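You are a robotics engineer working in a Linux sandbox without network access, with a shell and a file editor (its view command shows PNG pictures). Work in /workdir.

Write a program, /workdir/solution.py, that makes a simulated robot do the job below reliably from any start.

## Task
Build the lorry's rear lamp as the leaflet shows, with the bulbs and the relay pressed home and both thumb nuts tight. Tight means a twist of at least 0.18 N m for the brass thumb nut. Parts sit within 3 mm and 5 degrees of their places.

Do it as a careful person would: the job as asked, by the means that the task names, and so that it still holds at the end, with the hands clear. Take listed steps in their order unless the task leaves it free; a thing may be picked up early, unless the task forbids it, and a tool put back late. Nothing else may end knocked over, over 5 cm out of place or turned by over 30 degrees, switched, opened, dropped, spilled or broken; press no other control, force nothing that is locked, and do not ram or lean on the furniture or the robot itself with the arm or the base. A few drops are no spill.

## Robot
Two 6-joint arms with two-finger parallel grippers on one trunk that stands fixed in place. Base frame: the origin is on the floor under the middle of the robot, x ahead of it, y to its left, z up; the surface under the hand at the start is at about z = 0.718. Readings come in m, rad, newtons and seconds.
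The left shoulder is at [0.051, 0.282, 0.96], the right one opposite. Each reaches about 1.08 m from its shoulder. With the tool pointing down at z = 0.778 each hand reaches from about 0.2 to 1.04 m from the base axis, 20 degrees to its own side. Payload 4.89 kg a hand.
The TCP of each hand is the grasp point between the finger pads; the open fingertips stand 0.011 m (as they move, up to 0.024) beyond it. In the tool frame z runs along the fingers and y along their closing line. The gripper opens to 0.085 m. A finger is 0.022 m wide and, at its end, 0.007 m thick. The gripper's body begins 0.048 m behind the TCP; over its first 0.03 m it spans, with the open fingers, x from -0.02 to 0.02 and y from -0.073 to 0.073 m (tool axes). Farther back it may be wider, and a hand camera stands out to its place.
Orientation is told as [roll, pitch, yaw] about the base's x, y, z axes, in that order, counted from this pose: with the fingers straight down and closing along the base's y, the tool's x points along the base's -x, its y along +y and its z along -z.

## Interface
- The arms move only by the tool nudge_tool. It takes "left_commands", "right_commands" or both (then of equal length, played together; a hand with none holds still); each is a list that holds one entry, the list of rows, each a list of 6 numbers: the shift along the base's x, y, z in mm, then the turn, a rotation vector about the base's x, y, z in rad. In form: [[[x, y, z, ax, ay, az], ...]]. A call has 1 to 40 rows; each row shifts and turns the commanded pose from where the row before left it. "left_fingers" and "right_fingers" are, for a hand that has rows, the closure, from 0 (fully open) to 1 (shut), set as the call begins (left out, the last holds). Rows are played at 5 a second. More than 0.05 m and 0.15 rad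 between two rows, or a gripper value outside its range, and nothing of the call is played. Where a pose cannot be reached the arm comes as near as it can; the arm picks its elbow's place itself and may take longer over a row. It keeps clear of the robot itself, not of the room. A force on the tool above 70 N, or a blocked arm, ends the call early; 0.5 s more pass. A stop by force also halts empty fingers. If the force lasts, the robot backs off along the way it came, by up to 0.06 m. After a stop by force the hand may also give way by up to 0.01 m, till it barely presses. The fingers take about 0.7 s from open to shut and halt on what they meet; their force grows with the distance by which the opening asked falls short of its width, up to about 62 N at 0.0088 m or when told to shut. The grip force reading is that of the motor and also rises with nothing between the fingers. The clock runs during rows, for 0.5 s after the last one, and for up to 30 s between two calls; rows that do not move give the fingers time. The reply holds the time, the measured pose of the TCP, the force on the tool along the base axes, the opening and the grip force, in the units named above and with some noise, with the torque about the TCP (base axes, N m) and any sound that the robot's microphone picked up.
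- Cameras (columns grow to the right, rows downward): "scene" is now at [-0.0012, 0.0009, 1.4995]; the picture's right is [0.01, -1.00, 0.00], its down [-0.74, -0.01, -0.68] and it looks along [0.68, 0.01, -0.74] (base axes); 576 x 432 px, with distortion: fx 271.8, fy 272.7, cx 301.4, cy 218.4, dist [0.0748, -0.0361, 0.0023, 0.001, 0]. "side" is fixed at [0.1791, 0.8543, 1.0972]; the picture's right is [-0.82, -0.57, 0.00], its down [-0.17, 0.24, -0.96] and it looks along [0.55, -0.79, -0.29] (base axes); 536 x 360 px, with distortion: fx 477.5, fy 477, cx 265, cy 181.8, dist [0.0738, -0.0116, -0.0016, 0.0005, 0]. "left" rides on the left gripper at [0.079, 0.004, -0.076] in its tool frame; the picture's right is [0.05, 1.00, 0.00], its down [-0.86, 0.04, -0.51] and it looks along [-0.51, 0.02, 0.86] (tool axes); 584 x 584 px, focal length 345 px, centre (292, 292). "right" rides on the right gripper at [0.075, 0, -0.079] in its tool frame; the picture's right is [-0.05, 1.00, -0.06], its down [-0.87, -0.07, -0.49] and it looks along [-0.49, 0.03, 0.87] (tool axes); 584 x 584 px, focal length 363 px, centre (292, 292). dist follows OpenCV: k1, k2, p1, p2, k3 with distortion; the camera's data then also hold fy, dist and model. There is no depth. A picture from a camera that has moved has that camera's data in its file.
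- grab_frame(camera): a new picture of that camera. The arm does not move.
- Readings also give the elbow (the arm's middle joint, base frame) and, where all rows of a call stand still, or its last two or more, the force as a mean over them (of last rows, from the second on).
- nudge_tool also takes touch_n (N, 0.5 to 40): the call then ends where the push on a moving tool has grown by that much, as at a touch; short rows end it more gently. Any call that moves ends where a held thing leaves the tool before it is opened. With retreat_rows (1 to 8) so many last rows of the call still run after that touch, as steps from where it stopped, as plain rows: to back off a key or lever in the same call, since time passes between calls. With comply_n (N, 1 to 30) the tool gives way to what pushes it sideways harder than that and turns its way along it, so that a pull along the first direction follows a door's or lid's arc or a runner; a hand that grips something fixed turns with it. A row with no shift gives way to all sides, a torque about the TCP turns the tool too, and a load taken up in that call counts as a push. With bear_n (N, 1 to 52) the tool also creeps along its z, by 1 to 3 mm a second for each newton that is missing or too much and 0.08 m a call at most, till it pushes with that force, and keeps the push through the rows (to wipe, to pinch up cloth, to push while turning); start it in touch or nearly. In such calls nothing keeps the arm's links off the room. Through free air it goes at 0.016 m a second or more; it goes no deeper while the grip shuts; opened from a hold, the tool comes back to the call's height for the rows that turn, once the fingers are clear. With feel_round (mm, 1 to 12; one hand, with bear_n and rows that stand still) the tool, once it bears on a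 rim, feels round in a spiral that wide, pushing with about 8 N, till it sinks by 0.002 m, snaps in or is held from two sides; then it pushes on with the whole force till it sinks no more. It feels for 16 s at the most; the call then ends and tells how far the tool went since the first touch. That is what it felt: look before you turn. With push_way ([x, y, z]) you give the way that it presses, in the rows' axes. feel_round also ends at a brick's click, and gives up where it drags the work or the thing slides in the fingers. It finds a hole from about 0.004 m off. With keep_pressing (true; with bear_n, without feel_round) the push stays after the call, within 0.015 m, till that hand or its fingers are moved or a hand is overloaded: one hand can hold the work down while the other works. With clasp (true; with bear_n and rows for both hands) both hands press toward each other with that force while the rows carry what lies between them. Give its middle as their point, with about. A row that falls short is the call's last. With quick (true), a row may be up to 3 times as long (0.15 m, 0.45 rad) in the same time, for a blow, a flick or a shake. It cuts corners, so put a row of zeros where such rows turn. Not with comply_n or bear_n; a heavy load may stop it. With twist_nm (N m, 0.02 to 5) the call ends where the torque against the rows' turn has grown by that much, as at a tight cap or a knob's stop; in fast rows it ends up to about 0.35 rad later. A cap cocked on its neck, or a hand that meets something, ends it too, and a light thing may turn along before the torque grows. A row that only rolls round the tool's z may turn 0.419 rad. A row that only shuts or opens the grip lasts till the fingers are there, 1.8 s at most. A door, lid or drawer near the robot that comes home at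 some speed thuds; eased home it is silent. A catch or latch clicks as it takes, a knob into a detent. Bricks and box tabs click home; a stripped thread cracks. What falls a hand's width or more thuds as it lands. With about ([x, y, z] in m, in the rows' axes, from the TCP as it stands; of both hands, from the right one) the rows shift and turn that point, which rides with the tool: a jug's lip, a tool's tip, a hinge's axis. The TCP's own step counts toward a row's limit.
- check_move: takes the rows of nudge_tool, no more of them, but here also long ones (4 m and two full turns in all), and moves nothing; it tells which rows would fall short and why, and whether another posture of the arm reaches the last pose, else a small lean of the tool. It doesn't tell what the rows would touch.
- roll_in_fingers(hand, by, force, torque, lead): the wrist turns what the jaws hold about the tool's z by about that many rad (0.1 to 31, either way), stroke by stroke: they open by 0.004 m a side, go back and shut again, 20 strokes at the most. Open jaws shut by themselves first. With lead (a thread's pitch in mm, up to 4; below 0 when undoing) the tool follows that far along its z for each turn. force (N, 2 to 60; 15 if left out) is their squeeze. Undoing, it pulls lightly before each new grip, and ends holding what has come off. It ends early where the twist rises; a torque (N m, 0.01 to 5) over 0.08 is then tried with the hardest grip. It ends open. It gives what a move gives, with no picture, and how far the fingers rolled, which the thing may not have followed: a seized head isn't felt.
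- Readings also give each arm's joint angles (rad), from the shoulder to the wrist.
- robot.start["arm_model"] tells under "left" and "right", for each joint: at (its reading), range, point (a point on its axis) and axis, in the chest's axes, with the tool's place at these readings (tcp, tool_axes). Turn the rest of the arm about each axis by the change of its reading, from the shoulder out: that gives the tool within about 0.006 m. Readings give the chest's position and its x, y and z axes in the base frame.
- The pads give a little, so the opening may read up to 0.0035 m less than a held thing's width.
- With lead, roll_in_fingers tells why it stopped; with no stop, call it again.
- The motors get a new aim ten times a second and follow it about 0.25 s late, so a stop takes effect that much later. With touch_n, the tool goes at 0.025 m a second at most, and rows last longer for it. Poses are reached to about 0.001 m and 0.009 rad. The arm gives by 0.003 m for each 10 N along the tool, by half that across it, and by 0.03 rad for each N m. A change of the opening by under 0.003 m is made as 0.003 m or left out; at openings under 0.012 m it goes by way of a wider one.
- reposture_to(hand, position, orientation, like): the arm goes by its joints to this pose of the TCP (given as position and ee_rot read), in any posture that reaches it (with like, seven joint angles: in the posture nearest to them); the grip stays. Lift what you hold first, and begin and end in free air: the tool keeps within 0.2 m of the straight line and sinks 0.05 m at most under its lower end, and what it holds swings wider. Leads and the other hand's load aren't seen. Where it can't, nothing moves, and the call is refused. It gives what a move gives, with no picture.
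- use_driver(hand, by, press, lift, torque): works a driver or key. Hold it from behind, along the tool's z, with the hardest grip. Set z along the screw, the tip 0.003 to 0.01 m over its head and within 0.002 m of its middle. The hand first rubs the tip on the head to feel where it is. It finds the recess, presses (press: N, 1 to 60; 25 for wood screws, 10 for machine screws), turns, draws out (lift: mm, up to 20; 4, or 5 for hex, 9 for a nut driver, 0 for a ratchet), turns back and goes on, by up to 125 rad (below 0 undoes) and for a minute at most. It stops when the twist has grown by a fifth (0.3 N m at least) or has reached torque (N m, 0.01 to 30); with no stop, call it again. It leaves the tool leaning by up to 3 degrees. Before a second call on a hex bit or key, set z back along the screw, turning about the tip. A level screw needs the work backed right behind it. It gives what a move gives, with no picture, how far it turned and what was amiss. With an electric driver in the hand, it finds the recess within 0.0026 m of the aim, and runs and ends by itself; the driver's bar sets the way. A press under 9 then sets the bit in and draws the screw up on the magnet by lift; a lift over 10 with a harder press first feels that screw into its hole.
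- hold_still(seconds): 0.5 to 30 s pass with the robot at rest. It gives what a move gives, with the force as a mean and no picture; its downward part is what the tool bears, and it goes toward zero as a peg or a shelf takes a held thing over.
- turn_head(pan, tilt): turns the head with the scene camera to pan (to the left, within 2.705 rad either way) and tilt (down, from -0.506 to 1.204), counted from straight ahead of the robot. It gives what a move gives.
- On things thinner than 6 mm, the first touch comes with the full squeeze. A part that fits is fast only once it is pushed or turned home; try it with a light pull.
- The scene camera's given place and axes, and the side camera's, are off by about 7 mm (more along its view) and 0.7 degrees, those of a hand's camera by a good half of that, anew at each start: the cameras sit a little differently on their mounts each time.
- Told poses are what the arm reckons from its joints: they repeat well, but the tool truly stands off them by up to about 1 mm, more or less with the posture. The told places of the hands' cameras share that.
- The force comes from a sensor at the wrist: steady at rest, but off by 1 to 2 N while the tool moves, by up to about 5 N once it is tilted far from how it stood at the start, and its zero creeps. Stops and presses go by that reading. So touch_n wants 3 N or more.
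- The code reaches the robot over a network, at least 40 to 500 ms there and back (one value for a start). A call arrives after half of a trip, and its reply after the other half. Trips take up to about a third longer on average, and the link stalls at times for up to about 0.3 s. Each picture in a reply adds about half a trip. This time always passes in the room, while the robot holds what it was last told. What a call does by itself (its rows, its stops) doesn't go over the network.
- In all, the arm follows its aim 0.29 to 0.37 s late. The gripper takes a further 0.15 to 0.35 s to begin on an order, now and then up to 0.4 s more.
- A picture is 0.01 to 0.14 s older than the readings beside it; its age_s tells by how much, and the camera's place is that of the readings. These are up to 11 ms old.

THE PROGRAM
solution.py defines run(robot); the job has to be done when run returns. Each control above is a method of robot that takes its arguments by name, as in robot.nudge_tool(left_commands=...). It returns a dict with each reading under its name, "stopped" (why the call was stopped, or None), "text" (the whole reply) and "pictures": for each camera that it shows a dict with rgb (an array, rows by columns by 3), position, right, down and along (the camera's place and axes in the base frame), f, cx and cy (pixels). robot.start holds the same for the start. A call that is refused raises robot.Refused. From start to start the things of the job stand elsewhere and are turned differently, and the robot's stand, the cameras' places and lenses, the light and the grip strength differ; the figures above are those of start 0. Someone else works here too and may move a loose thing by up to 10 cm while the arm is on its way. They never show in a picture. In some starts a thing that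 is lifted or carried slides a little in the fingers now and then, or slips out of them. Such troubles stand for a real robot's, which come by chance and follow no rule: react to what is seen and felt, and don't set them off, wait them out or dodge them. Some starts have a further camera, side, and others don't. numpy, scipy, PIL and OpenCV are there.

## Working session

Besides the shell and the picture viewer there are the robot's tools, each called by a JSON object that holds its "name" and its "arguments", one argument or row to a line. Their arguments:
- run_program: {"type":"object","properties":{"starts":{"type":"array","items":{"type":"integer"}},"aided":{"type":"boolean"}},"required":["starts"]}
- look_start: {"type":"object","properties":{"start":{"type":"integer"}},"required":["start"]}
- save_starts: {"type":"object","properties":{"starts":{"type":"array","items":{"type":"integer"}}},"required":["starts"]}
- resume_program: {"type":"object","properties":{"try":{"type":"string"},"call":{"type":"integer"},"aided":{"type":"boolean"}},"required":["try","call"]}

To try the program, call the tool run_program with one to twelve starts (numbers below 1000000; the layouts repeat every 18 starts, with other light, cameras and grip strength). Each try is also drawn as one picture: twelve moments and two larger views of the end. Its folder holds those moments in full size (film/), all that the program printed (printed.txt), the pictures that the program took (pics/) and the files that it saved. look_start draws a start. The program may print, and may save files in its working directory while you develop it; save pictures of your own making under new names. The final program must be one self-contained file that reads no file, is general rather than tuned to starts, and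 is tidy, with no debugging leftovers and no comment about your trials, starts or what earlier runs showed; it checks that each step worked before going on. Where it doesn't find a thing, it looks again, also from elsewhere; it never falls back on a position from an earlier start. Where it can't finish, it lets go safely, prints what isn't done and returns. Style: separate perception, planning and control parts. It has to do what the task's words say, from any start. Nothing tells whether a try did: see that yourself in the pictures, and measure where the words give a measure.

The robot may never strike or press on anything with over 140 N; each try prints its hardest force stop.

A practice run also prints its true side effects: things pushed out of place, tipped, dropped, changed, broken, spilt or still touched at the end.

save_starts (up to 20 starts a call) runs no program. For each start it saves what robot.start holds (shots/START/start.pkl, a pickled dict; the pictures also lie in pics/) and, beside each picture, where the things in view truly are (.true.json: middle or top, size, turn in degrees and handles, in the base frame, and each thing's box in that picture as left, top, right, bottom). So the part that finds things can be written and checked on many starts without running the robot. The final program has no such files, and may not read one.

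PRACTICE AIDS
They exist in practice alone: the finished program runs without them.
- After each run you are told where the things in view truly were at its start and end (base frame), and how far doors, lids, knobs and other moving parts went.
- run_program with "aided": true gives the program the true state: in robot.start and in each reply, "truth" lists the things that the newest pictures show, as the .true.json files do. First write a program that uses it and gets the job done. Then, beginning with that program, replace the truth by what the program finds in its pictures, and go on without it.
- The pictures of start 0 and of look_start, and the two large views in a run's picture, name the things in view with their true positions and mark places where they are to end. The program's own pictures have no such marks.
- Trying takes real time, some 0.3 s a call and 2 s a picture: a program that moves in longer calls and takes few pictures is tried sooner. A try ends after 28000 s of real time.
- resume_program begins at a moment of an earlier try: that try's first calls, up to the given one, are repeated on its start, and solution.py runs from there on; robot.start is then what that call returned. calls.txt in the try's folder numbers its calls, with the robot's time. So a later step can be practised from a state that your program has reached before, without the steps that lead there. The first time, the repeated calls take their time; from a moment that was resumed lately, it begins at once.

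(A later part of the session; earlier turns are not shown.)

```bash
cd /workdir && sed -n 1001,1460p solution.py
```

```text
def any_way_up(site, kind, near, views):
    """The likeliest fits of a part that lies somehow within a few centimetres of this point."""
    turns = [turn(EZ * yaw) @ turn(EY * tilt) for tilt in np.arange(0, 181, 20) * DEG
             for yaw in np.linspace(0, 2 * np.pi, 1 + round(15 * np.sin(tilt)), endpoint=False)]
    shifts = lattice((EX, 0.025, 0.003), (EY, 0.025, 0.003), (unit(views[0].eye.p - near), 0.021, 0.005))
    guesses = likeliest(kind.shape, [Pose(near - R @ kind.shape.middle, R) for R in turns], views, shifts, 2.0, 7.0)
    guesses = [fit(kind.shape, guess, views, loose(kind, guess), (4.0, 2.5, 1.5))[0] for guess in guesses]
    guesses.sort(key=lambda guess: -explained(kind.shape, guess, views))
    end_for_end = [guesses[0] @ Pose(end, turn(EX * np.pi)) for end in (EZ * kind.height, 2 * kind.shape.middle)]
    return [refine(site, kind, guess, views) for guess in guesses[:6] + end_for_end]


def look_into(site, kind, guess, views):
    """The pose and match of a part that may have tumbled from the guess; an unlike pose needs more evidence."""
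    def merit(found):
        at, _ = found
        return plausibility(site, kind, at) * explained(kind.shape, at, views) * (1.25 if at.z @ guess.z > 0.85 else 1)

    if kind is site.kit.bezel:
        others = [pin_down(site, kind, guess.shifted(EZ * rise), views) for rise in (-0.025, 0.025, 0.05)]
    else:
        others = any_way_up(site, kind, kind.middle(guess), views)
    near, other = pin_down(site, kind, guess, views), max(others, key=merit)
    pose, score = other if merit(other) > 1.2 * merit(near) else near
    if kind is site.kit.relay:
        pose, score = right_way_round(site, pose, views)
    return pose, score if plausibility(site, kind, pose) else 0.0


def examine(site, part, views):
    """A part's pose as close views show it, or None if they don't show it near where it was thought to be."""
    kind = part.kind
    pose, score = look_into(site, kind, part.pose, [mask_lenses(site, part, view) for view in views])
    enough = (18 if kind.can_rest(pose) else 42) * (0.8 if pose.z @ part.pose.z > 0.85 else 1)
    is_seen = score > CONVINCING[kind.name] and explained(kind.shape, pose, views) > enough
    return pose if is_seen and has_colour(site.kit, part, pose, views) else None


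def sightings(site, kind, views, tiles, guesses):
    """Rough poses at which the pictures may show a part of this kind, the likeliest first."""
    square = lattice((site.frame.x, 0.049, 0.003), (site.frame.y, 0.049, 0.003))
    side, found = round(len(square) ** 0.5), []
    for tile in tiles:
        shown, shifts = best_views(views, tile, 0.065, 2), site.floor(tile + square) - tile
        poses = [guess.shifted(tile) for guess in guesses]
        scores = np.array([scan(kind.shape, pose, shown, shifts, 1.8, 7.0) for pose in poses])
        best = scores.max(0)
        peaks = (ndimage.maximum_filter(best.reshape(side, side), 11).ravel() == best) & (best > 0.04)
        found += [(best[i], poses[scores[:, i].argmax()].shifted(shifts[i])) for i in np.flatnonzero(peaks)]
    return [pose for _, pose in sorted(found, key=lambda sighting: -sighting[0])]


def shine(pose, views):
    """The contrast on a bulb's cap, from 0 to 1."""
    points = pose.to_world(lattice((EX, 0.005, 0.001), (EY, 0.005, 0.001), (EZ, 0.006, 0.002)) + 0.01 * EZ)
    dark, light = np.array([np.percentile(view.colours(points).mean(1), (8, 92)) for view in views]).T
    return float(np.median((light - dark) / (light + 10)))


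def candidates(site, parts, views, tiles, thorough=False):
    """Searches the tiles for these parts, all of one kind. Gives poses, the likeliest first, with the parts they suit.

    A thorough search also finds what lies another way up or on top of something.
    """
    kit, kind, obstacles, spots, fits = site.kit, parts[0].kind, site.obstacles(), [], []
    holders = site.holders.get(kind, [])
    lifts = (0, 10, 24, 56) if thorough else (np.ptp(RIBS[0][2]) * (kind is kit.bezel),)
    tilts = kind.tilts if thorough else kind.tilts[:1]
    rests = [rest.shifted(EZ * lift * kit.mm) for rest in kind.rests(tilts) for lift in lifts]
    for guess in holders + sightings(site, kind, views, tiles, rests):
        spot = kind.middle(guess)
        is_taken = obstacles.distances(spot[None])[0] < -2 * MM or any(norm(spot - other) < 0.012 for other in spots)
        if is_taken or (site.floor(spot)[2] > site.housing.p[2] - MM and not thorough):
            continue
        shown = best_views(views, spot, kind.radius, 3, obstacles)
        if not shown or not (kind is kit.bulb or any(has_colour(kit, part, guess, shown) for part in parts)):
            continue
        pose, score = (look_into if thorough else pin_down)(site, kind, guess, shown)
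        if score > 0.8 * CONVINCING[kind.name]:
            if kind is kit.bulb:
                score = (0.5 + shine(pose, shown)) * explained(kind.shape, pose, shown) / len(shown)
            suited = [part for part in parts if has_colour(kit, part, pose, shown)]
            fits.append((score * (3 + kind.can_rest(pose)) * (1 + plausibility(site, kind, pose)), pose, suited))
        spots.append(spot)
        if len(spots) > len(holders) + 16:
            break
    return [(pose, suited) for _, pose, suited in sorted(fits, key=lambda found: -found[0]) if suited]


def find_parts(site, parts, views, tiles, thorough):
    """Notes where these parts, all of one kind, are likely to be."""
    for pose, suited in candidates(site, parts, views, tiles, thorough):
        part = next((part for part in suited if not part.pose), None)
        if part and site.obstacles().distances(part.kind.middle(pose)[None])[0] > -2 * MM:
            part.pose = pose


def seen_at(kit, kind, pose, view):
    """Whether one picture shows a part within about two millimetres of this pose."""
    shape = kit.globe if kind is kit.bulb else kind.shape
    ray = unit(kind.middle(pose) - view.eye.p)
    across = unit(cross(ray, view.eye.y))
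    found, score = fit(shape, pose, [view], freedoms([0.002 * across, 0.002 * cross(ray, across)]))
    return score > 0.6 * CONVINCING[kind.name] and norm(found.p - pose.p) < 2.2 * MM


# ======================================================================================
# Planning: what an arm reaches, and what is in its way
# ======================================================================================

class Arm:
    """The links of one arm, measured off the robot's own model of it."""

    def __init__(self, model, chest):
        point, axis = chest.to_world(model["point"]), np.array(model["axis"]) @ chest.R.T
        self.shoulder = point[0]
        self.length = sum(norm(cross(point[j] - point[i], axis[1])) for i, j in ((1, 3), (3, 4)))
        self.offset = (point[5] - point[0]) @ axis[1]
        self.wrist = norm(cross(point[6] - point[5], axis[6]))
        self.hand = norm(cross(chest.to_world(model["tcp"]) - point[5], axis[5]))
        self.roll_limit = model["range"][6][1]
        self.outward = EY * np.sign(self.shoulder[1])
        self.berth = Pose((0.45, 0, 1.0) + 0.5 * self.outward, TOOL_DOWN)

    def wrist_axes(self, p, z):
        """The normal of the arm's plane, and the way from the first wrist joint to the tool's axis."""
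        out = flat(p - self.hand * z - self.shoulder)
        normal = heading(bearing(out) + np.arccos(np.clip(self.offset / norm(out), -1, 1)))
        return normal, unit(cross(z, normal))

    def roll(self, tool):
        back = -self.wrist_axes(tool.p, tool.z)[1]
        return float(np.arctan2(cross(back, tool.x) @ tool.z, back @ tool.x))

    def pose(self, p, z, roll):
        x = turn(z * roll) @ -self.wrist_axes(p, z)[1]
        return Pose(p, np.column_stack([x, cross(z, x), z]))

    def spare(self, tool):
        """How much play the arm has at this pose; below zero where it is out of reach or too near the robot."""
        normal, ahead = self.wrist_axes(tool.p, tool.z)
        span = tool.p - self.hand * tool.z - self.wrist * ahead - self.offset * normal - self.shoulder
        if abs(self.roll(tool)) > self.roll_limit - 0.2 or abs(normal @ tool.z) > 0.8:
            return -1.0
        other_hand = norm(flat(tool.p - self.berth.p * (1, -1, 1)))
        nearest = 0.15 + max(-0.7 * span[2], min(-span @ self.outward - 0.3, 0.14), 0)
        return min(self.length - 0.012 - norm(span), span[0] - nearest, other_hand - 0.24, tool.p @ self.outward + 0.38)

    def balls(self, tool):
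        """The wrist and the forearm's end as rows of x, y, z, radius."""
        normal, ahead = self.wrist_axes(tool.p, tool.z)
        joint = tool.p - self.hand * tool.z - self.wrist * ahead
        centres = [joint + ahead * k for k in (-0.02, 0.04)]
        centres += [joint - self.offset * normal * k for k in (0.4, 0.8, 1.1)]
        return np.column_stack([centres, np.full(len(centres), 0.048)])

    def between(self, a, b, stride, swivel=0.12):
        """Poses from a to b, no farther apart than stride and swivel, along which the wrist never winds up."""
        rolls, tilt = (self.roll(a), self.roll(b)), rotvec_of(swing(a.z, b.z))
        sweep = angle_between(self.wrist_axes(a.p, a.z)[0], self.wrist_axes(b.p, b.z)[0])
        count = int(max(norm(b.p - a.p) / stride, (abs(rolls[1] - rolls[0]) + 1.5 * norm(tilt) + sweep) / swivel)) + 1
        return [self.pose(a.p + t * (b.p - a.p), turn(t * tilt) @ a.z, rolls[0] + t * (rolls[1] - rolls[0]))
                for t in np.arange(1, count + 1) / count]


@functools.lru_cache(None)
def hand_balls(opening_mm):
    """The hand as rows of x, y, z, radius in tool axes: points on the fingers, balls in its body and camera."""
    sections = finger_sections(opening_mm * MM)
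    at = np.r_[0, 1, 1.25, 1.5, 1.75, 2, 3, 4, 4.25, 4.5, 4.75, 5]
    slices = np.column_stack([np.interp(at, np.arange(len(sections)), column) for column in sections.T])
    rows = [(half * i, side * y, z, 0) for z, half, inner, outer in slices
            for i in (-1, -0.5, 0, 0.5, 1) for y in (inner, outer) for side in (1, -1)]
    rows += [(0, y, -0.068, 0.02) for y in (-0.02, 0, 0.02)]
    rows += [(0, 0, z, 0.044) for z in np.arange(-0.125, -0.28, -0.035)]
    rows += [(x, y, -0.1, 0.023) for x in (0.082, 0.05, -0.04) for y in (-0.008, 0.008)]
    return np.array(rows)


def room_for(arm, tool, opening, obstacles, load=None, beside=False):
    """The least gap between the obstacles and the wrist, the hand and its load (points in tool axes).

    With `beside`, what lies wholly below the hand doesn't count.
    """
    balls = hand_balls(round(opening / MM))
    if load is not None:
        balls = np.vstack([balls, np.pad(load, ((0, 0), (0, 1)))])
    balls = np.vstack([np.column_stack([tool.to_world(balls[:, :3]), balls[:, 3]]), arm.balls(tool)])
    gaps = obstacles.distances(balls[:, :3], balls[:, 2].min() if beside else -np.inf) - balls[:, 3]
    return float(gaps.min())


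def route(arm, start, goal, obstacles, opening, load=None):
    """Corners of a way up from the start, across and down to the goal: the lowest one that is clear."""
    def gap(tool):
        return room_for(arm, tool, opening, obstacles, load) if arm.spare(tool) > -0.01 else -1.0

    def raised(tool, height):
        up = tool.shifted(EZ * max(height - tool.p[2], 0))
        return up.shifted(unit(flat(arm.shoulder - up.p)) * np.clip(-1.3 * arm.spare(up), 0, 0.06))

    at_ends, across, best = min(0.02, gap(start), gap(goal)) - 0.003, 0.012 if load is None else 0.03, (-np.inf, None)
    for drawn_in, rise in itertools.product((0, 0.12), (0, 0.025, 0.05, 0.08, 0.12, 0.18)):
        height = max(start.p[2], goal.p[2]) + rise
        corners = [raised(start, height), raised(goal, height), goal]
        if drawn_in:
            corners[1:1] = [corner.shifted(-drawn_in * EX) for corner in corners[:2]]
        up, *over, down = (min(map(gap, arm.between(a, b, 0.02, 0.2))) for a, b in zip([start] + corners, corners))
        margin = min(up - at_ends, min(over) - across, down - at_ends)
        if margin >= 0:
            return corners
        if margin > best[0]:
            best = margin, corners
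    return best[1]


# ======================================================================================
# Planning: views, grips and where to put things
# ======================================================================================

def plan_view(arm, camera, site, target, distance, yaw, tilt, row):
    """A tool pose from which the hand's camera sees the target, as near to this distance, yaw and tilt as can be."""
    skyline, screens = site.skyline(), Obstacles(site.others)
    sideways = cross(unit(flat(target - arm.shoulder)), EZ)
    choices = itertools.product((0, 8, 16, 24, 32, 40, 50), (0, 20, -20, 40, -40, 65, -65, 90, -90, 130, -130),
                                (0, 15, 30, 50, 80))
    for lean, spin, farther in sorted(choices, key=lambda choice: 2 * choice[0] + abs(choice[1]) + 0.5 * choice[2]):
        R = turn(sideways * lean * DEG) @ turn(EZ * (yaw + spin * DEG)) @ turn(tilt) @ TOOL_DOWN
        tool = Pose(target - R @ (unit(camera.R @ [0, row, 1]) * (distance + farther * MM) + camera.p), R)
        sight = np.linspace(target, tool.to_world(camera.p), 20)[5:]
        if (arm.spare(tool) > 0 and room_for(arm, tool, OPEN, skyline) > 0.012
                and screens.distances(sight).min() > 0.005):
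            return tool
    return None


Stance = namedtuple("Stance", "cost tool opening")
Transfer = namedtuple("Transfer", "cost arm grip pick put place")


def way_up(tool):
    """The direction nearest to straight up that runs along the finger pads."""
    return unit(EZ - tool.y * tool.y[2])


def strain(arm, tool):
    """How awkward a pose is for an arm."""
    tilt = np.arccos(np.clip(-tool.z[2], -1, 1))
    spare = arm.spare(tool) if tilt < 62 * DEG and abs(tool.y[2]) < 0.5 else -1
    if spare < 0:
        return np.inf
    return ((tilt / (40 * DEG)) ** 2 + 0.4 * (arm.roll(tool) / np.pi) ** 2 + max(0, 1 - spare / 0.03)
            + max(0, -2 * arm.outward @ tool.p))


def crowding(gap, ample):
    """The cost of a narrow gap. The fingers may brush a thing only where nothing else will do."""
    return (ample / max(gap, 1.2 * MM)) ** 2 + 8 * max(1.2 - gap / MM, 0) if gap > -1.5 * MM else np.inf


def best_stance(arm, tools, width, obstacles, shunned=()):
    """Of these tool poses round a thing of this width, the easiest and least crowded, with the opening to use."""
    best = Stance(np.inf, None, None)
    for cost, tool in sorted(((strain(arm, tool), tool) for tool in tools), key=lambda option: option[0]):
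        if cost + 0.15 >= best.cost:
            break
        cost += sum(3 for other in shunned if norm(other.p - tool.p) < 0.015 and norm(other.R - tool.R) < 0.5)
        cost += crowding(room_for(arm, tool, width, obstacles), 2 * MM)
        if cost >= best.cost:
            continue
        for margin, price in ((16 * MM, 0.0), (10 * MM, 0.3), (6 * MM, 1.2)) if width else ((0, 0),):
            opening = min(width + margin, OPEN)
            beside = min(room_for(arm, tool.shifted(way_up(tool) * rise), opening, obstacles, beside=True)
                         for rise in (0, 0.025))
            total = cost + price + crowding(beside, 5 * MM)
            if total < best.cost:
                best = Stance(total, tool, opening)
            if beside > 9 * MM:
                break
    return best


def stances(holds, kind, place, obstacles, shunned=()):
    """For each pair of arm and grip that can take or leave a part at this place, the best way to."""
    pose = place.at(place.release)
    if kind.is_round:
        pose = Pose(pose.p, turn(EZ * bearing(pose.z)) @ turn(EY * angle_between(pose.z, EZ)))
    spun = [pose @ spin for spin in kind.spins]
    found = {(arm, grip): best_stance(arm, [at @ grip.pose for at in spun], grip.width, obstacles, shunned)
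             for arm, grip in holds}
    return {hold: stance for hold, stance in found.items() if stance.tool}


def transfers(picks, puts, place):
    return [Transfer(grip.cost + pick.cost + puts[arm, grip].cost, arm, grip, pick, puts[arm, grip], place)
            for (arm, grip), pick in picks.items() if (arm, grip) in puts]


def elbow_room(site, part):
    """How far a part's middle is from the nearest thing beside it."""
    if not part.pose:
        return -1.0
    return site.obstacles(part).distances(part.middle[None], above=site.floor(part.middle)[2] + MM)[0]


def free_spots(site, part, near):
    """Roomy points of the table in front of the board, the nearest first."""
    spots = site.floor(np.array([site.at(x, y).p for x in range(-330, 331, 55) for y in (-160, -210)]))
    room = site.obstacles(part).distances(spots + 3 * MM * EZ, above=spots[0, 2] + MM)
    costs = np.linalg.norm(spots - near, axis=1) + 10 * np.maximum(0.085 - room, 0)
    return spots[np.argsort(costs)]


def stopovers(site, part):
    """Places in the open where a part can be put down for a new grip, the upright ones first."""
    kind, pose, spot = part.kind, part.pose, free_spots(site, part, part.middle)[0]
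    if kind is site.kit.bezel:
        return [Place(site.cradle)]
    spin = turn(EZ * np.round(np.arctan2(pose.y[2], -pose.x[2]) / (90 * DEG)) * 90 * DEG)
    tilts = {min(kind.tilts, key=lambda tilt: abs(tilt - near)) for near in (0, 90, angle_between(pose.z, EZ) / DEG)}
    return [Place(kind.resting(rest.R @ spin, spot)) for rest in kind.rests(sorted(tilts), range(0, 360, 45))]


def plan_transfer(arms, site, part, seat, shunned=()):
    """The next leg of a part's way to its seat: straight there, or to where it can be gripped better."""
    kind, obstacles, detour = part.kind, site.obstacles(part), 3.0
    holds = list(itertools.product(arms, kind.grips))
    picks = stances(holds, kind, Place(part.pose), obstacles, shunned)
    options = [(leg.cost, leg) for leg in transfers(picks, stances(picks, kind, seat, obstacles), seat)]
    if min((cost for cost, _ in options), default=np.inf) > 2.5 * detour:
        to_go = {hold: stance.cost for hold, stance in stances(holds, kind, seat, obstacles).items()}
        for place in stopovers(site, part):
            there = stances(holds, kind, place, obstacles)
            onward = detour + min((there[arm, grip].cost + grip.cost + to_go[arm, grip]
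                                   for arm, grip in there.keys() & to_go.keys()), default=40.0)
            to_go.update({hold: min(stance.cost + onward, to_go.get(hold, np.inf)) for hold, stance in there.items()})
            options += [(leg.cost + onward, leg) for leg in transfers(picks, there, place)]
    return min(options, key=lambda option: option[0], default=(0, None))[1]


def plan_aside(arm, grip, site, part):
    """Where an arm can put down the part that it holds: at a stopover, or else just as it is held."""
    obstacles, here = site.obstacles(part), {(arm, grip): Stance(0, None, None)}
    legs = [leg for place in stopovers(site, part)
            for leg in transfers(here, stances(here, part.kind, place, obstacles), place)]
    if not legs:
        pose = part.kind.resting(part.pose.R, free_spots(site, part, part.middle)[0])
        legs = transfers(here, {(arm, grip): Stance(0, pose @ grip.pose, min(grip.width + 0.01, OPEN))}, Place(pose))
    return min(legs, key=lambda leg: leg.cost - 5 * leg.place.pose.z[2])


def clear_of(tool, kind, pose):
    """The pose on the way up from a grip at which the fingertips are well above the part."""
    top = pose.to_world(kind.points)[:, 2].max()
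    tips = tool.to_world(hand_balls(0)[:, :3])[:, 2].min()
    return tool.shifted(way_up(tool) * (top - tips + 0.016))


def spiral():
    """Level shifts that spread evenly outward over a few millimetres."""
    return [0.7 * MM * np.sqrt(count) * heading(count * 137.5 * DEG) for count in range(1, 27)]


def wiggle(tool, depth):
    """A slow path down by this much in small loops and swivels, on which a part finds its way over a rim."""
    seconds = np.arange(1, 120) / 5
    fade = np.clip(np.minimum(seconds, seconds[-1] - seconds), 0, 1)
    x, y, yaw = fade * np.sin(2 * np.pi * seconds / np.array([[1.7], [2.3], [3.1]]))
    shifts = np.column_stack([1.5 * MM * x, 1.5 * MM * y, -depth * seconds / seconds[-1]])
    return [tool.shifted(shift).turned(turn(EZ * swivel * 0.7 * DEG)) for shift, swivel in zip(shifts, yaw)]


# ======================================================================================
# Control: the arms and hands
# ======================================================================================

REST = np.zeros(6)
SQUEEZE = 5 * MM
TABLE_HEIGHT = 0.72


class Mishap(Exception):
    """A move didn't go as planned; it is worth looking and trying again."""


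class Trouble(Exception):
    """The job can't go on."""


class Hand:
    """Moves one arm, works its fingers and takes its pictures.

    `part` is what it holds, by `grip`, at the pose `held` in tool axes and with the fingers `width` apart.
    """

    def __init__(self, robot, side, readings):
        self.robot, self.side, self.readings = robot, side, readings
        chest = Pose(readings["chest position"], np.array(readings["chest axes"]).T)
        self.arm = Arm(readings["arm_model"][side], chest)
        self.mount_error, self.bias, self.heard = Pose(), np.zeros(3), ""
        self.part = self.grip = self.held = self.width = None
        self.aim = self.tool
        self.camera = self.tool.inverse() @ View(readings["pictures"][side]).told

    def reading(self, name):
        return np.array(self.readings[f"{self.side}_{name}"])

    @property
    def tool(self):
        axes = Rotation.from_euler("xyz", self.reading("ee_rot")).as_matrix() @ TOOL_DOWN
        return Pose(self.reading("position") + self.bias, axes)

    opening = property(lambda self: float(self.reading("opening")))
    force = property(lambda self: self.reading("wrist_force"))
    holds = property(lambda self: self.opening > self.width - 3 * MM and self.reading("gripper_force") > 6)
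    load = property(lambda self: self.held.to_world(self.part.kind.points) if self.part else None)

    def call(self, control, **arguments):
        """Runs one of the robot's controls. Gives why it stopped early, or None."""
        reply = getattr(self.robot, control)(**arguments)
        self.readings.update(reply)
        self.heard = str(reply.get("heard") or "")
        return reply["stopped"]

    def play(self, rows, opening=None, **how):
        if opening is not None:
            how[f"{self.side}_fingers"] = float(np.clip(1 - opening / OPEN, 0, 1))
        return self.call("nudge_tool", **{f"{self.side}_commands": [np.array(rows, float).tolist()]}, **how)

    def move(self, corners, stride=0.04, rest=0, **how):
        """Goes through the corners, pausing at each. Gives why it stopped early, or None."""
        poses = [self.aim]
        for corner in corners:
            if norm(corner.p - poses[-1].p) + norm(corner.R - poses[-1].R) > 1e-6:
                poses += poses[1:][-1:]
                poses += self.arm.between(poses[-1], corner, stride, 0.3 if how.get("quick") else 0.13)
        return self.follow(poses[1:], rest, **how)

    def follow(self, path, rest=0, **how):
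        """Goes through the poses of a path, five in a second. Gives why it stopped early, or None."""
        poses = [self.aim] + path
        rows = [np.r_[(b.p - a.p) / MM, rotvec_of(b.R @ a.R.T)] for a, b in zip(poses, poses[1:])] + [REST] * rest
        for first in range(0, len(rows), 40):
            stopped = self.play(rows[first:first + 40], **how)
            if stopped:
                self.aim = self.tool
                return stopped
        self.aim = poses[-1]
        return None

    def shift(self, by, **how):
        return self.move([self.aim.shifted(by)], **how)

    def settle(self):
        """Trims the arm until it stands at its aim."""
        for gain in (1.0, 0.7, 0.5):
            miss, skew = self.aim.p - self.tool.p, rotvec_of(self.aim.R @ self.tool.R.T)
            if norm(miss) < 0.6 * MM and norm(skew) < 0.008:
                return
            row = gain * np.r_[miss / MM, skew]
```

```bash
cd /workdir && sed -n 1461,1920p solution.py
```

```text
            self.play([row / max(1, norm(miss) / 0.04, norm(skew) / 0.12), REST])
        if norm(self.aim.p - self.tool.p) > 4 * MM:
            self.aim = self.tool
            raise Mishap("the arm did not get there")

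    def check_hold(self):
        if not self.holds:
            raise Mishap("it slipped out of the fingers")

    def height_over(self, goal):
        """How far above a pose the hand holds its part."""
        self.check_hold()
        return (self.tool.p - goal.p)[2]

    def set_fingers(self, opening):
        self.play([REST] * 2, opening)
        self.play([REST])

    def look(self):
        picture = self.robot.grab_frame(camera=self.side)["pictures"][self.side]
        return View(dict(picture, position=picture["position"] + self.bias), self.mount_error, self.tool, self.opening)


class Arms:
    """Both arms, of which one works while the other waits at its berth."""

    def __init__(self, robot):
        readings = dict(robot.start)
        self.hands = [Hand(robot, side, readings) for side in ("left", "right")]
        self.skyline = Obstacles([Solid.box(((0, 2), (-2, 2), (0, TABLE_HEIGHT + 0.1)))])
        self.working = None

    def hand_of(self, arm):
        return next(hand for hand in self.hands if hand.arm is arm)

    def nearest(self, point):
        return min(self.hands, key=lambda hand: norm(hand.arm.shoulder - point) - 0.08 * (hand is self.working))

    def park(self, hand):
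        hand.move(route(hand.arm, hand.aim, hand.arm.berth, self.skyline, OPEN), 0.05, quick=True)

    def travel(self, hand, goal, obstacles, opening=None):
        """Takes a hand round the obstacles to a pose, gently if it holds something."""
        if self.working not in (None, hand):
            self.park(self.working)
        self.working = hand
        corners = route(hand.arm, hand.aim, goal, obstacles, max(hand.opening, opening or 0), hand.load)
        if hand.part:
            stopped = hand.move(corners, 0.03, rest=1)
        else:
            stopped = hand.move(corners, 0.05, rest=1, opening=opening, quick=True)
        if stopped:
            raise Mishap(stopped)
        if norm(hand.tool.p - goal.p) > 6 * MM:
            hand.settle()


# ======================================================================================
# Control: looking round
# ======================================================================================

class Scout:
    """Takes the cameras to where they are needed and keeps the site up to date."""

    # For the left hand: x and y in the housing's drawing, distance, yaw, tilts about the base's x and y, picture row.
    CALIBRATION = [(-20, 0, 0.30, 0, 0, 0, 0.0), (-20, 0, 0.25, 0, 0, -22, -0.25), (-20, 0, 0.25, 0, -25, 0, -0.25),
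                   (-20, 0, 0.21, 0, 0, 0, -0.45), (-20, 0, 0.27, -80, 0, 0, -0.25), (-20, 0, 0.25, -150, 0, 0, -0.25),
                   (-20, 0, 0.25, -40, 0, 15, -0.25), (-20, 0, 0.25, 70, 0, 0, -0.25),
                   (-30, -170, 0.35, 0, 0, 15, -0.2), (-220, -120, 0.35, 0, 0, 15, -0.2),
                   (-220, 80, 0.35, 0, 0, 15, -0.2)]
    SURVEY = [(-60, 130), (-60, -190), (-260, -170), (-430, -150), (-430, 50), (-250, 40), (-290, 240), (-440, 240)]

    def __init__(self, robot, arms):
        self.robot, self.arms, self.site = robot, arms, None

    def look(self, hand, target, distance, yaw=0, tilt=(0, 0), row=-0.25):
        """A list of one view of the target, or of none if the hand can't get one."""
        mirror = hand.arm.outward[1]
        tool = plan_view(hand.arm, hand.camera, self.site, target, distance, mirror * yaw * DEG,
                         np.array([mirror * tilt[0], tilt[1], 0]) * DEG, row)
        if tool is None:
            return []
        try:
            self.arms.travel(hand, tool, self.site.skyline(), OPEN)
        except Mishap:
            return []
        return [hand.look()]

    def overview(self):
        """The head camera's picture, with the arms out of the way, and the housing's rough pose in it."""
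        for hand in self.arms.hands:
            self.arms.park(hand)
        for head in (None, (0.0, 0.85), (0.25, 0.75), (-0.25, 0.95)):
            if head:
                self.robot.turn_head(pan=head[0], tilt=head[1])
            view = View(self.robot.grab_frame(camera="scene")["pictures"]["scene"])
            pose, score = spot_housing(view, TABLE_HEIGHT + 0.02)
            if score > 0.4:
                return view, pose
        raise Trouble("the lamp's housing is not to be seen")

    def measure_housing(self, hand):
        """Calibrates a hand's camera on the housing. Gives the housing's pose and the kit's scale."""
        guess = self.site.housing
        for farther in (0.0, 0.04, 0.02):
            views = []
            for x, y, distance, yaw, *tilt, row in self.CALIBRATION:
                target = guess.to_world(np.array([hand.arm.outward[1] * x, y, 0]) * self.site.kit.mm)
                views += self.look(hand, target, distance + farther, yaw, tilt, row)
            hand.mount_error, pose, scale, scores = calibrate(views, guess)
            if (scores > 0.35).sum() >= 7:
                return pose, scale
            guess = self.overview()[1]
        raise Trouble("the lamp's housing can't be measured")

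    def set_up(self):
        """Finds the housing, what stands round it, and the parts."""
        overview, pose = self.overview()
        self.site, views = Site(pose, Kit(0.97)), []
        for hand in reversed(self.arms.hands):
            pose, scale = self.measure_housing(hand)
            if not views:
                self.site = Site(pose, Kit(scale))
            elif norm(self.site.frame.p - pose.p) < 4 * MM:
                hand.bias = self.site.frame.p - pose.p
                hand.aim = hand.aim.shifted(hand.bias)
                frame = Pose(self.site.frame.p, turn(EZ * bearing(pose.x + self.site.frame.x)))
                self.site = Site(frame, Kit((scale + self.site.kit.scale) / 2))
            self.arms.skyline = self.site.skyline()
            views += self.survey(hand)
        site = self.site
        site.leaflet = find_leaflet(site, best_views(views, site.at(0, 230).p, 0.2, 8))
        site.cloth = find_cloth(site, overview)
        self.follow_housing()
        self.take_stock(views, site.parts)
        return site

    def take_stock(self, views, parts):
        """Finds these parts afresh, kind by kind, in views of the whole table."""
        site = self.site
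        for part in parts:
            part.pose = None
        for thorough, kind in itertools.product((False, True), dict.fromkeys(part.kind for part in site.parts)):
            missing = [part for part in parts if part.kind is kind and not part.pose]
            tiles = self.tiles(site.cradle.p, 0.16) if kind is site.kit.bezel and not thorough else self.tiles()
            if missing:
                find_parts(site, missing, views, tiles, thorough)

    def follow_housing(self):
        """Looks whether the housing, which lies loose, has moved, and notes where to."""
        site = self.site
        for reach in (0.0, 0.03, 0.12):
            views = self.look(self.arms.working, site.housing.p, 0.28 + 0.5 * reach, row=-0.15)
            pose = housing_near(site, views, reach)
            if pose:
                if norm(pose.p - site.housing.p) > 0.4 * MM or angle_between(pose.x, site.housing.x) > 0.15 * DEG:
                    site.move_housing(pose)
                return
        raise Trouble("the lamp's housing is no longer to be seen")

    def survey(self, hand, yaw=0):
        return [view for x, y in self.SURVEY
                for view in self.look(hand, self.site.at(hand.arm.outward[1] * x, y, -15).p, 0.3, yaw, (0, 15), -0.2)]

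    def tiles(self, near=np.zeros(3), within=np.inf):
        """The middles of squares that cover the table, or the part of it near a point."""
        spots = [self.site.at(x, y).p for x in range(-495, 590, 90) for y in range(-300, 420, 90)
                 if abs(x) > 160 or y < 250]
        return [self.site.floor(spot) for spot in spots if norm(flat(spot - near)) < within]

    def whereabouts(self, part, last):
        """Where a part may be: where it last was, the likeliest places round there, then those all over the table."""
        for attempt in range(0 if last else 2, 5):
            if attempt < 2:
                yield last
                hand, spot = self.arms.nearest(last.p), self.site.floor(part.kind.middle(last))
                views = [view for yaw, tilt in ((-45, 15), (45, 15), (0, -10))
                         for view in self.look(hand, spot, 0.3, yaw + 50 * attempt, (0, tilt), -0.15)]
                tiles = self.tiles(spot, 0.19)
            else:
                views = [view for hand in self.arms.hands for view in self.survey(hand, 30 * (attempt % 3 - 1))]
                tiles = self.tiles()
                self.take_stock(views, [part] + [other for other in self.site.parts if not other.seated])
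                if part.pose:
                    yield part.pose
            for thorough in (False, True):
                for pose, _ in candidates(self.site, [part], views, tiles, thorough)[:2]:
                    yield pose

    def close_ups(self, part, aside):
        """A steep view of a part, and a slanting one from about the side on which its tilt shows best."""
        hand, distance = self.arms.nearest(part.middle), 0.175 + 0.55 * part.kind.radius
        across = hand.arm.outward[1] * wrap(2 * bearing(part.pose.z) + np.pi) / 2 / DEG
        yaw = aside + (across if abs(part.pose.z[2]) < 0.7 else 30)
        slanting = self.look(hand, part.middle, distance + 0.02, yaw, (0, -20), -0.2)
        return self.look(hand, part.middle, distance, yaw - np.copysign(70, yaw), (0, 0), -0.3) + slanting

    def inspect(self, part, earlier_looks):
        """Measures a part from close by, each time from other sides, and searches for it if it isn't where it was."""
        tried = []
        for guess in self.whereabouts(part, part.pose):
            spot = part.kind.middle(guess)
            looks = sum(norm(spot - other) < 0.008 for other in tried)
            part.pose = guess
            views = self.close_ups(part, (0, -25, 25)[(earlier_looks + looks) % 3]) if looks < 3 else []
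            part.pose = examine(self.site, part, views) if views else None
            if part.pose:
                return
            tried.append(spot)
        raise Trouble(f"a {part.kind.name} is not to be found")

    def sees_in(self, part, seat, height=0.0):
        """Whether the working hand, from where it is, sees the part at this height in its seat."""
        view = self.arms.working.look()
        self.follow_housing()
        part.pose = seat.at(height)
        return seen_at(self.site.kit, part.kind, part.pose, mask_lenses(self.site, part, view))


# ======================================================================================
# Control: handling the parts
# ======================================================================================

class Fitter:
    """Picks parts up, sets them in, presses them home and tightens them."""

    NUT_TORQUE = 0.3
    HARDEST_PRESS = 54.0

    def __init__(self, arms, scout):
        self.arms, self.scout, self.site, self.kit = arms, scout, scout.site, scout.site.kit

    def bring(self, part, seat):
        """Takes a part to its seat, with as many looks and new grips as that needs.

        One glance can't tell whether the bezel is down at both ends, so it is always measured again.
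        """
        shunned, why = [], "it kept needing a new grip"
        for attempt in range(12):
            try:
                self.scout.inspect(part, attempt)
                if part.is_in(seat):
                    return
                plan = plan_transfer([hand.arm for hand in self.arms.hands], self.site, part, seat, shunned)
                if plan is None:
                    raise Mishap("no grip has room")
                shunned.append(plan.pick.tool)
                hand = self.arms.hand_of(plan.arm)
                self.take(hand, part, plan)
                self.set_down(hand, plan)
                if plan.place is seat and self.scout.sees_in(part, seat) and part.kind is not self.kit.bezel:
                    return
            except Mishap as mishap:
                why = str(mishap)
                self.let_go()
                self.scout.follow_housing()
        raise Trouble(f"a {part.kind.name} did not get to its seat: {why}")

    def take(self, hand, part, plan):
        """Grips a part, provided it still lies where it was seen; the long bezel firmly, so that it stays level."""
        tool, width = plan.pick.tool, plan.grip.width
        self.arms.travel(hand, clear_of(tool, part.kind, part.pose), self.site.obstacles(), plan.pick.opening)
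        hand.settle()
        view = mask_lenses(self.site, part, hand.look())
        if view.sees(part.middle) and not seen_at(self.kit, part.kind, part.pose, view):
            raise Mishap("it was no longer where it had been seen")
        if not hand.move([tool], 0.005, touch_n=5):
            hand.settle()
        if norm(hand.tool.p - tool.p) > 3 * MM:
            raise Mishap("the fingers did not get round it")
        hand.set_fingers(width - SQUEEZE)
        if abs(hand.opening - width) > 3 * MM:
            hand.set_fingers(max(plan.pick.opening, hand.opening + 6 * MM))
            raise Mishap("the fingers did not close on it")
        if part.kind is self.kit.bezel:
            hand.set_fingers(width - 3 * SQUEEZE)
        miss = hand.tool.inverse() @ tool
        hand.part, hand.grip, hand.width = part, plan.grip, hand.opening
        hand.held = Pose(miss.p * (1, 0, 1), miss.R) @ plan.grip.pose.inverse()

    def set_down(self, hand, plan):
        """Sets the held part in its place and lets go. What sits fast there, or is the bezel half on, stays."""
        place = plan.place
        tool = plan.put.tool.shifted(-EZ * place.release) @ (hand.held @ plan.grip.pose).inverse()
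        above = tool.shifted(EZ * (place.rim + 0.016))
        is_there = norm(flat(tool.p - hand.aim.p)) < 0.01
        if not is_there or self.draw_out(hand, above):
            self.arms.travel(hand, above, self.site.obstacles(hand.part))
            height = self.lower(hand, tool, place)
            stays = -4 * MM < height < (place.rim - 6 * MM if place.ledge else place.inside)
            if not stays and self.draw_out(hand, above):
                raise Mishap("it would not go in")
            hand.shift(EZ * max(place.release - height, 0.5 * MM), stride=0.005)
        self.release(hand, plan.put.opening, place.release)

    def draw_out(self, hand, above):
        """Lifts the held part, unless it proves to sit fast. Gives whether it came."""
        start = hand.aim
        if hand.move([above], 0.005, touch_n=7) and hand.holds:
            hand.move([start], 0.005, rest=1)
            return False
        return True

    def lower(self, hand, tool, place):
        """Lowers the held part till it rests, and again a little aside if it lands short. Gives how high it then is."""
        hand.check_hold()
        stopped = hand.move([tool.shifted(EZ * (place.rim + 0.008))], 0.005, touch_n=5)
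        if not stopped:
            hand.settle()
        for rim in (place.rim, place.ledge) if place.ledge else ():
            stopped = stopped or hand.move([tool.shifted(EZ * (rim + 0.006))], 0.003, touch_n=5)
            stopped = stopped or hand.follow(wiggle(hand.aim, 0.01), touch_n=10)
        height = self.touch_down(hand, tool, place)
        for aside in () if place.ledge else spiral():
            if height > place.inside:
                over = tool.shifted(EZ * (max(height, place.rim) + 3 * MM) + aside)
                hand.move([hand.aim.shifted(EZ * (over.p - hand.aim.p)), over], 0.004, touch_n=7)
                height = self.touch_down(hand, tool, place)
        return height

    def touch_down(self, hand, tool, place):
        """Gives the height at which the held part stops. Only a push tells the relay's springy slots from their rim."""
        hand.shift(-EZ * (hand.height_over(tool) + 0.008), stride=0.002, touch_n=5)
        height = hand.height_over(tool)
        if hand.part.kind is self.kit.relay and place.inside < height < place.rim + 2 * MM:
            hand.shift(-0.008 * EZ, stride=0.003)
            height = hand.height_over(tool)
            hand.shift(0.008 * EZ, stride=0.005)
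        return height

    def release(self, hand, opening, drop=0.0):
        """Opens the fingers, notes where the part will rest and lifts the hand clear of it."""
        part, hand.part = hand.part, None
        pose = (hand.tool @ hand.held).shifted(-drop * EZ)
        part.pose = pose if hand.holds else part.kind.resting(pose.R, self.site.floor(part.kind.middle(pose)))
        hand.set_fingers(opening)
        hand.move([clear_of(hand.aim, part.kind, pose)], 0.012, rest=1)

    def let_go(self):
        """Frees the working hand: what it still holds is put down in the open."""
        hand = self.arms.working
        if hand.part and hand.holds:
            hand.part.pose = hand.tool @ hand.held
            above = plan_aside(hand.arm, hand.grip, self.site, hand.part).put.tool.shifted(0.035 * EZ)
            corners = route(hand.arm, hand.aim, above, self.site.obstacles(hand.part), hand.opening, hand.load)
            hand.move(corners, 0.03, rest=1)
            if hand.holds:
                hand.shift(-0.05 * EZ, stride=0.003, touch_n=5)
        if hand.part:
            self.release(hand, hand.width + 0.012)
        else:
            hand.shift(way_up(hand.aim) * 0.03, stride=0.012)

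    def hover_over(self, point, width, part):
        """Brings an upright hand above a point that its fingertips are to reach. Gives the hand and that pose."""
        tools = [Pose(point + EZ * fingertip(width), turn(EZ * yaw * DEG) @ TOOL_DOWN) for yaw in range(0, 360, 15)]
        options = [(best_stance(hand.arm, tools, width, self.site.obstacles(part)), hand) for hand in self.arms.hands]
        stance, hand = min(options, key=lambda option: option[0].cost - (option[1] is self.arms.working))
        if not stance.tool:
            raise Trouble(f"there is no room for the hand at a {part.kind.name}")
        above = clear_of(stance.tool, part.kind, part.pose)
        self.arms.travel(hand, above, self.site.obstacles(), min(stance.opening, width + 0.01))
        hand.play([REST] * 3)
        hand.settle()
        return hand, stance.tool

    def press_home(self, part, seat):
        """Presses on a part's top with shut fingers, ever harder, till it has snapped in and well beyond."""
        hand, tool = self.hover_over(seat.at(seat.home + part.kind.height).p, 0.0, part)
        above, idle, enough, snapped = hand.aim, hand.force[2], self.HARDEST_PRESS, False

        def feel_top():
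            touched = hand.move([tool.shifted(-0.006 * EZ)], 0.002, touch_n=4)
            return (hand.tool.p - tool.p)[2] if touched else -np.inf

        if not -3 * MM < feel_top() < min(4.5 * MM, seat.rim) - seat.home:
            raise Mishap("it did not stand in its socket")
        for _ in range(18):
            stopped = hand.shift(-0.0025 * EZ)
            if not snapped and any(sound in hand.heard for sound in ("snap", "click")):
                snapped, enough = True, min(enough, hand.force[2] - idle + 12)
            if stopped or hand.force[2] - idle > enough:
                break
        hand.move([above], 0.01, rest=1)
        proud = feel_top()
        hand.move([above], 0.01, rest=1)
        if not -3 * MM < proud < (2.2 if snapped else 1.2) * MM:
            raise Mishap("it did not snap home")
        if not self.scout.sees_in(part, seat, seat.home):
            raise Mishap("it was not seen in its socket")

    def tighten(self, nut, seat):
        """Runs a thumb nut down its stud till it is tight on the bezel, and tries it once more."""
        hand, tool = self.hover_over(seat.at(seat.home + 7 * self.kit.mm).p, nut.kind.grips[0].width, nut)
        stops = []
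        for _ in range(7):
            upright = Pose(tool.p, swing(hand.aim.z, -EZ) @ hand.aim.R)
            if hand.move([upright], 0.004, touch_n=5) and norm(hand.tool.p - tool.p) > 3 * MM:
                raise Mishap("the fingers did not get round it")
            hand.settle()
            stopped = hand.call("roll_in_fingers", hand=hand.side, by=20, force=15, torque=self.NUT_TORQUE, lead=1.0)
            hand.aim = hand.tool
            stops += [stopped] if stopped else []
            if len(stops) == 2:
                break
        hand.move([clear_of(hand.aim, nut.kind, seat.pose)], 0.012, rest=1)
        if not any("torque asked" in why for why in stops):
            raise Mishap("it did not come tight")
        if not self.scout.sees_in(nut, seat, seat.home):
            raise Mishap("it was not seen down on the bezel")


# ======================================================================================
# The job
# ======================================================================================

def leaflet_steps(site):
    """The steps in the leaflet's order, each as its name, the kind and colour of its part, and its seat."""
    for kind, seats in site.seats.items():
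        sides = {1: [""], 2: ["left ", "right "], 3: ["left ", "middle ", "right "]}[len(seats)]
        for index, seat in enumerate(seats):
            yield sides[index] + kind.name, kind, LENS_COLOURS[index] if kind is site.kit.lens else None, seat


def do_step(fitter, kind, colour, seat):
    """Fits one part, the one with most room round it, and makes it fast if it is to be."""
    site, kit, why = fitter.site, fitter.kit, None
    loose = [part for part in site.parts if part.kind is kind and not part.seated and colour in (None, part.colour)]
    part = max(loose, key=lambda part: elbow_room(site, part))
    fasten = {kit.bulb: fitter.press_home, kit.relay: fitter.press_home, kit.nut: fitter.tighten}.get(kind)
    for _ in range(3):
        try:
            fitter.bring(part, seat)
            if fasten:
                fasten(part, seat)
            part.seated = True
            return
        except Mishap as mishap:
            why = mishap
            fitter.let_go()
            fitter.scout.follow_housing()
    raise Trouble(f"a {kind.name} is not fast: {why}")


def run(robot):
    arms, fitter, to_do = Arms(robot), None, ["the whole lamp"]
    try:
        scout = Scout(robot, arms)
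        steps = list(leaflet_steps(scout.set_up()))
        fitter, to_do = Fitter(arms, scout), [name for name, *_ in steps]
        for name, *step in steps:
            do_step(fitter, *step)
            to_do.remove(name)
    except (Trouble, Mishap, robot.Refused) as trouble:
        print(f"Stopped: {trouble}.")
        if fitter:
            fitter.let_go()
    if arms.working:
        arms.park(arms.working)
    print("Not done: " + ", ".join(to_do) + "." if to_do else "The lamp is built.")
```

```bash
cd /workdir && python3 - <<'E'
import ast,collections,re
src=open('solution.py').read()
t=ast.parse(src)
defs=set()
for n in ast.walk(t):
    if isinstance(n,(ast.FunctionDef,ast.ClassDef)): defs.add(n.name)
for n in t.body:
    if isinstance(n,ast.Assign):
        for x in ast.walk(n):
            if isinstance(x,ast.Name) and isinstance(x.ctx,ast.Store): defs.add(x.id)
for n in ast.walk(t):
    if isinstance(n,ast.Attribute) and isinstance(n.ctx,ast.Store): defs.add(n.attr)
w=collections.Counter(re.findall(r'\w+',src))
print('used once:',[d for d in defs if w[d]<2])
print([k for k in ('open(','truth','pickle','imwrite','sleep') if k in src])
E
cp -r src src_030
```

```text
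used once: ['__matmul__', 'run']
[]
```

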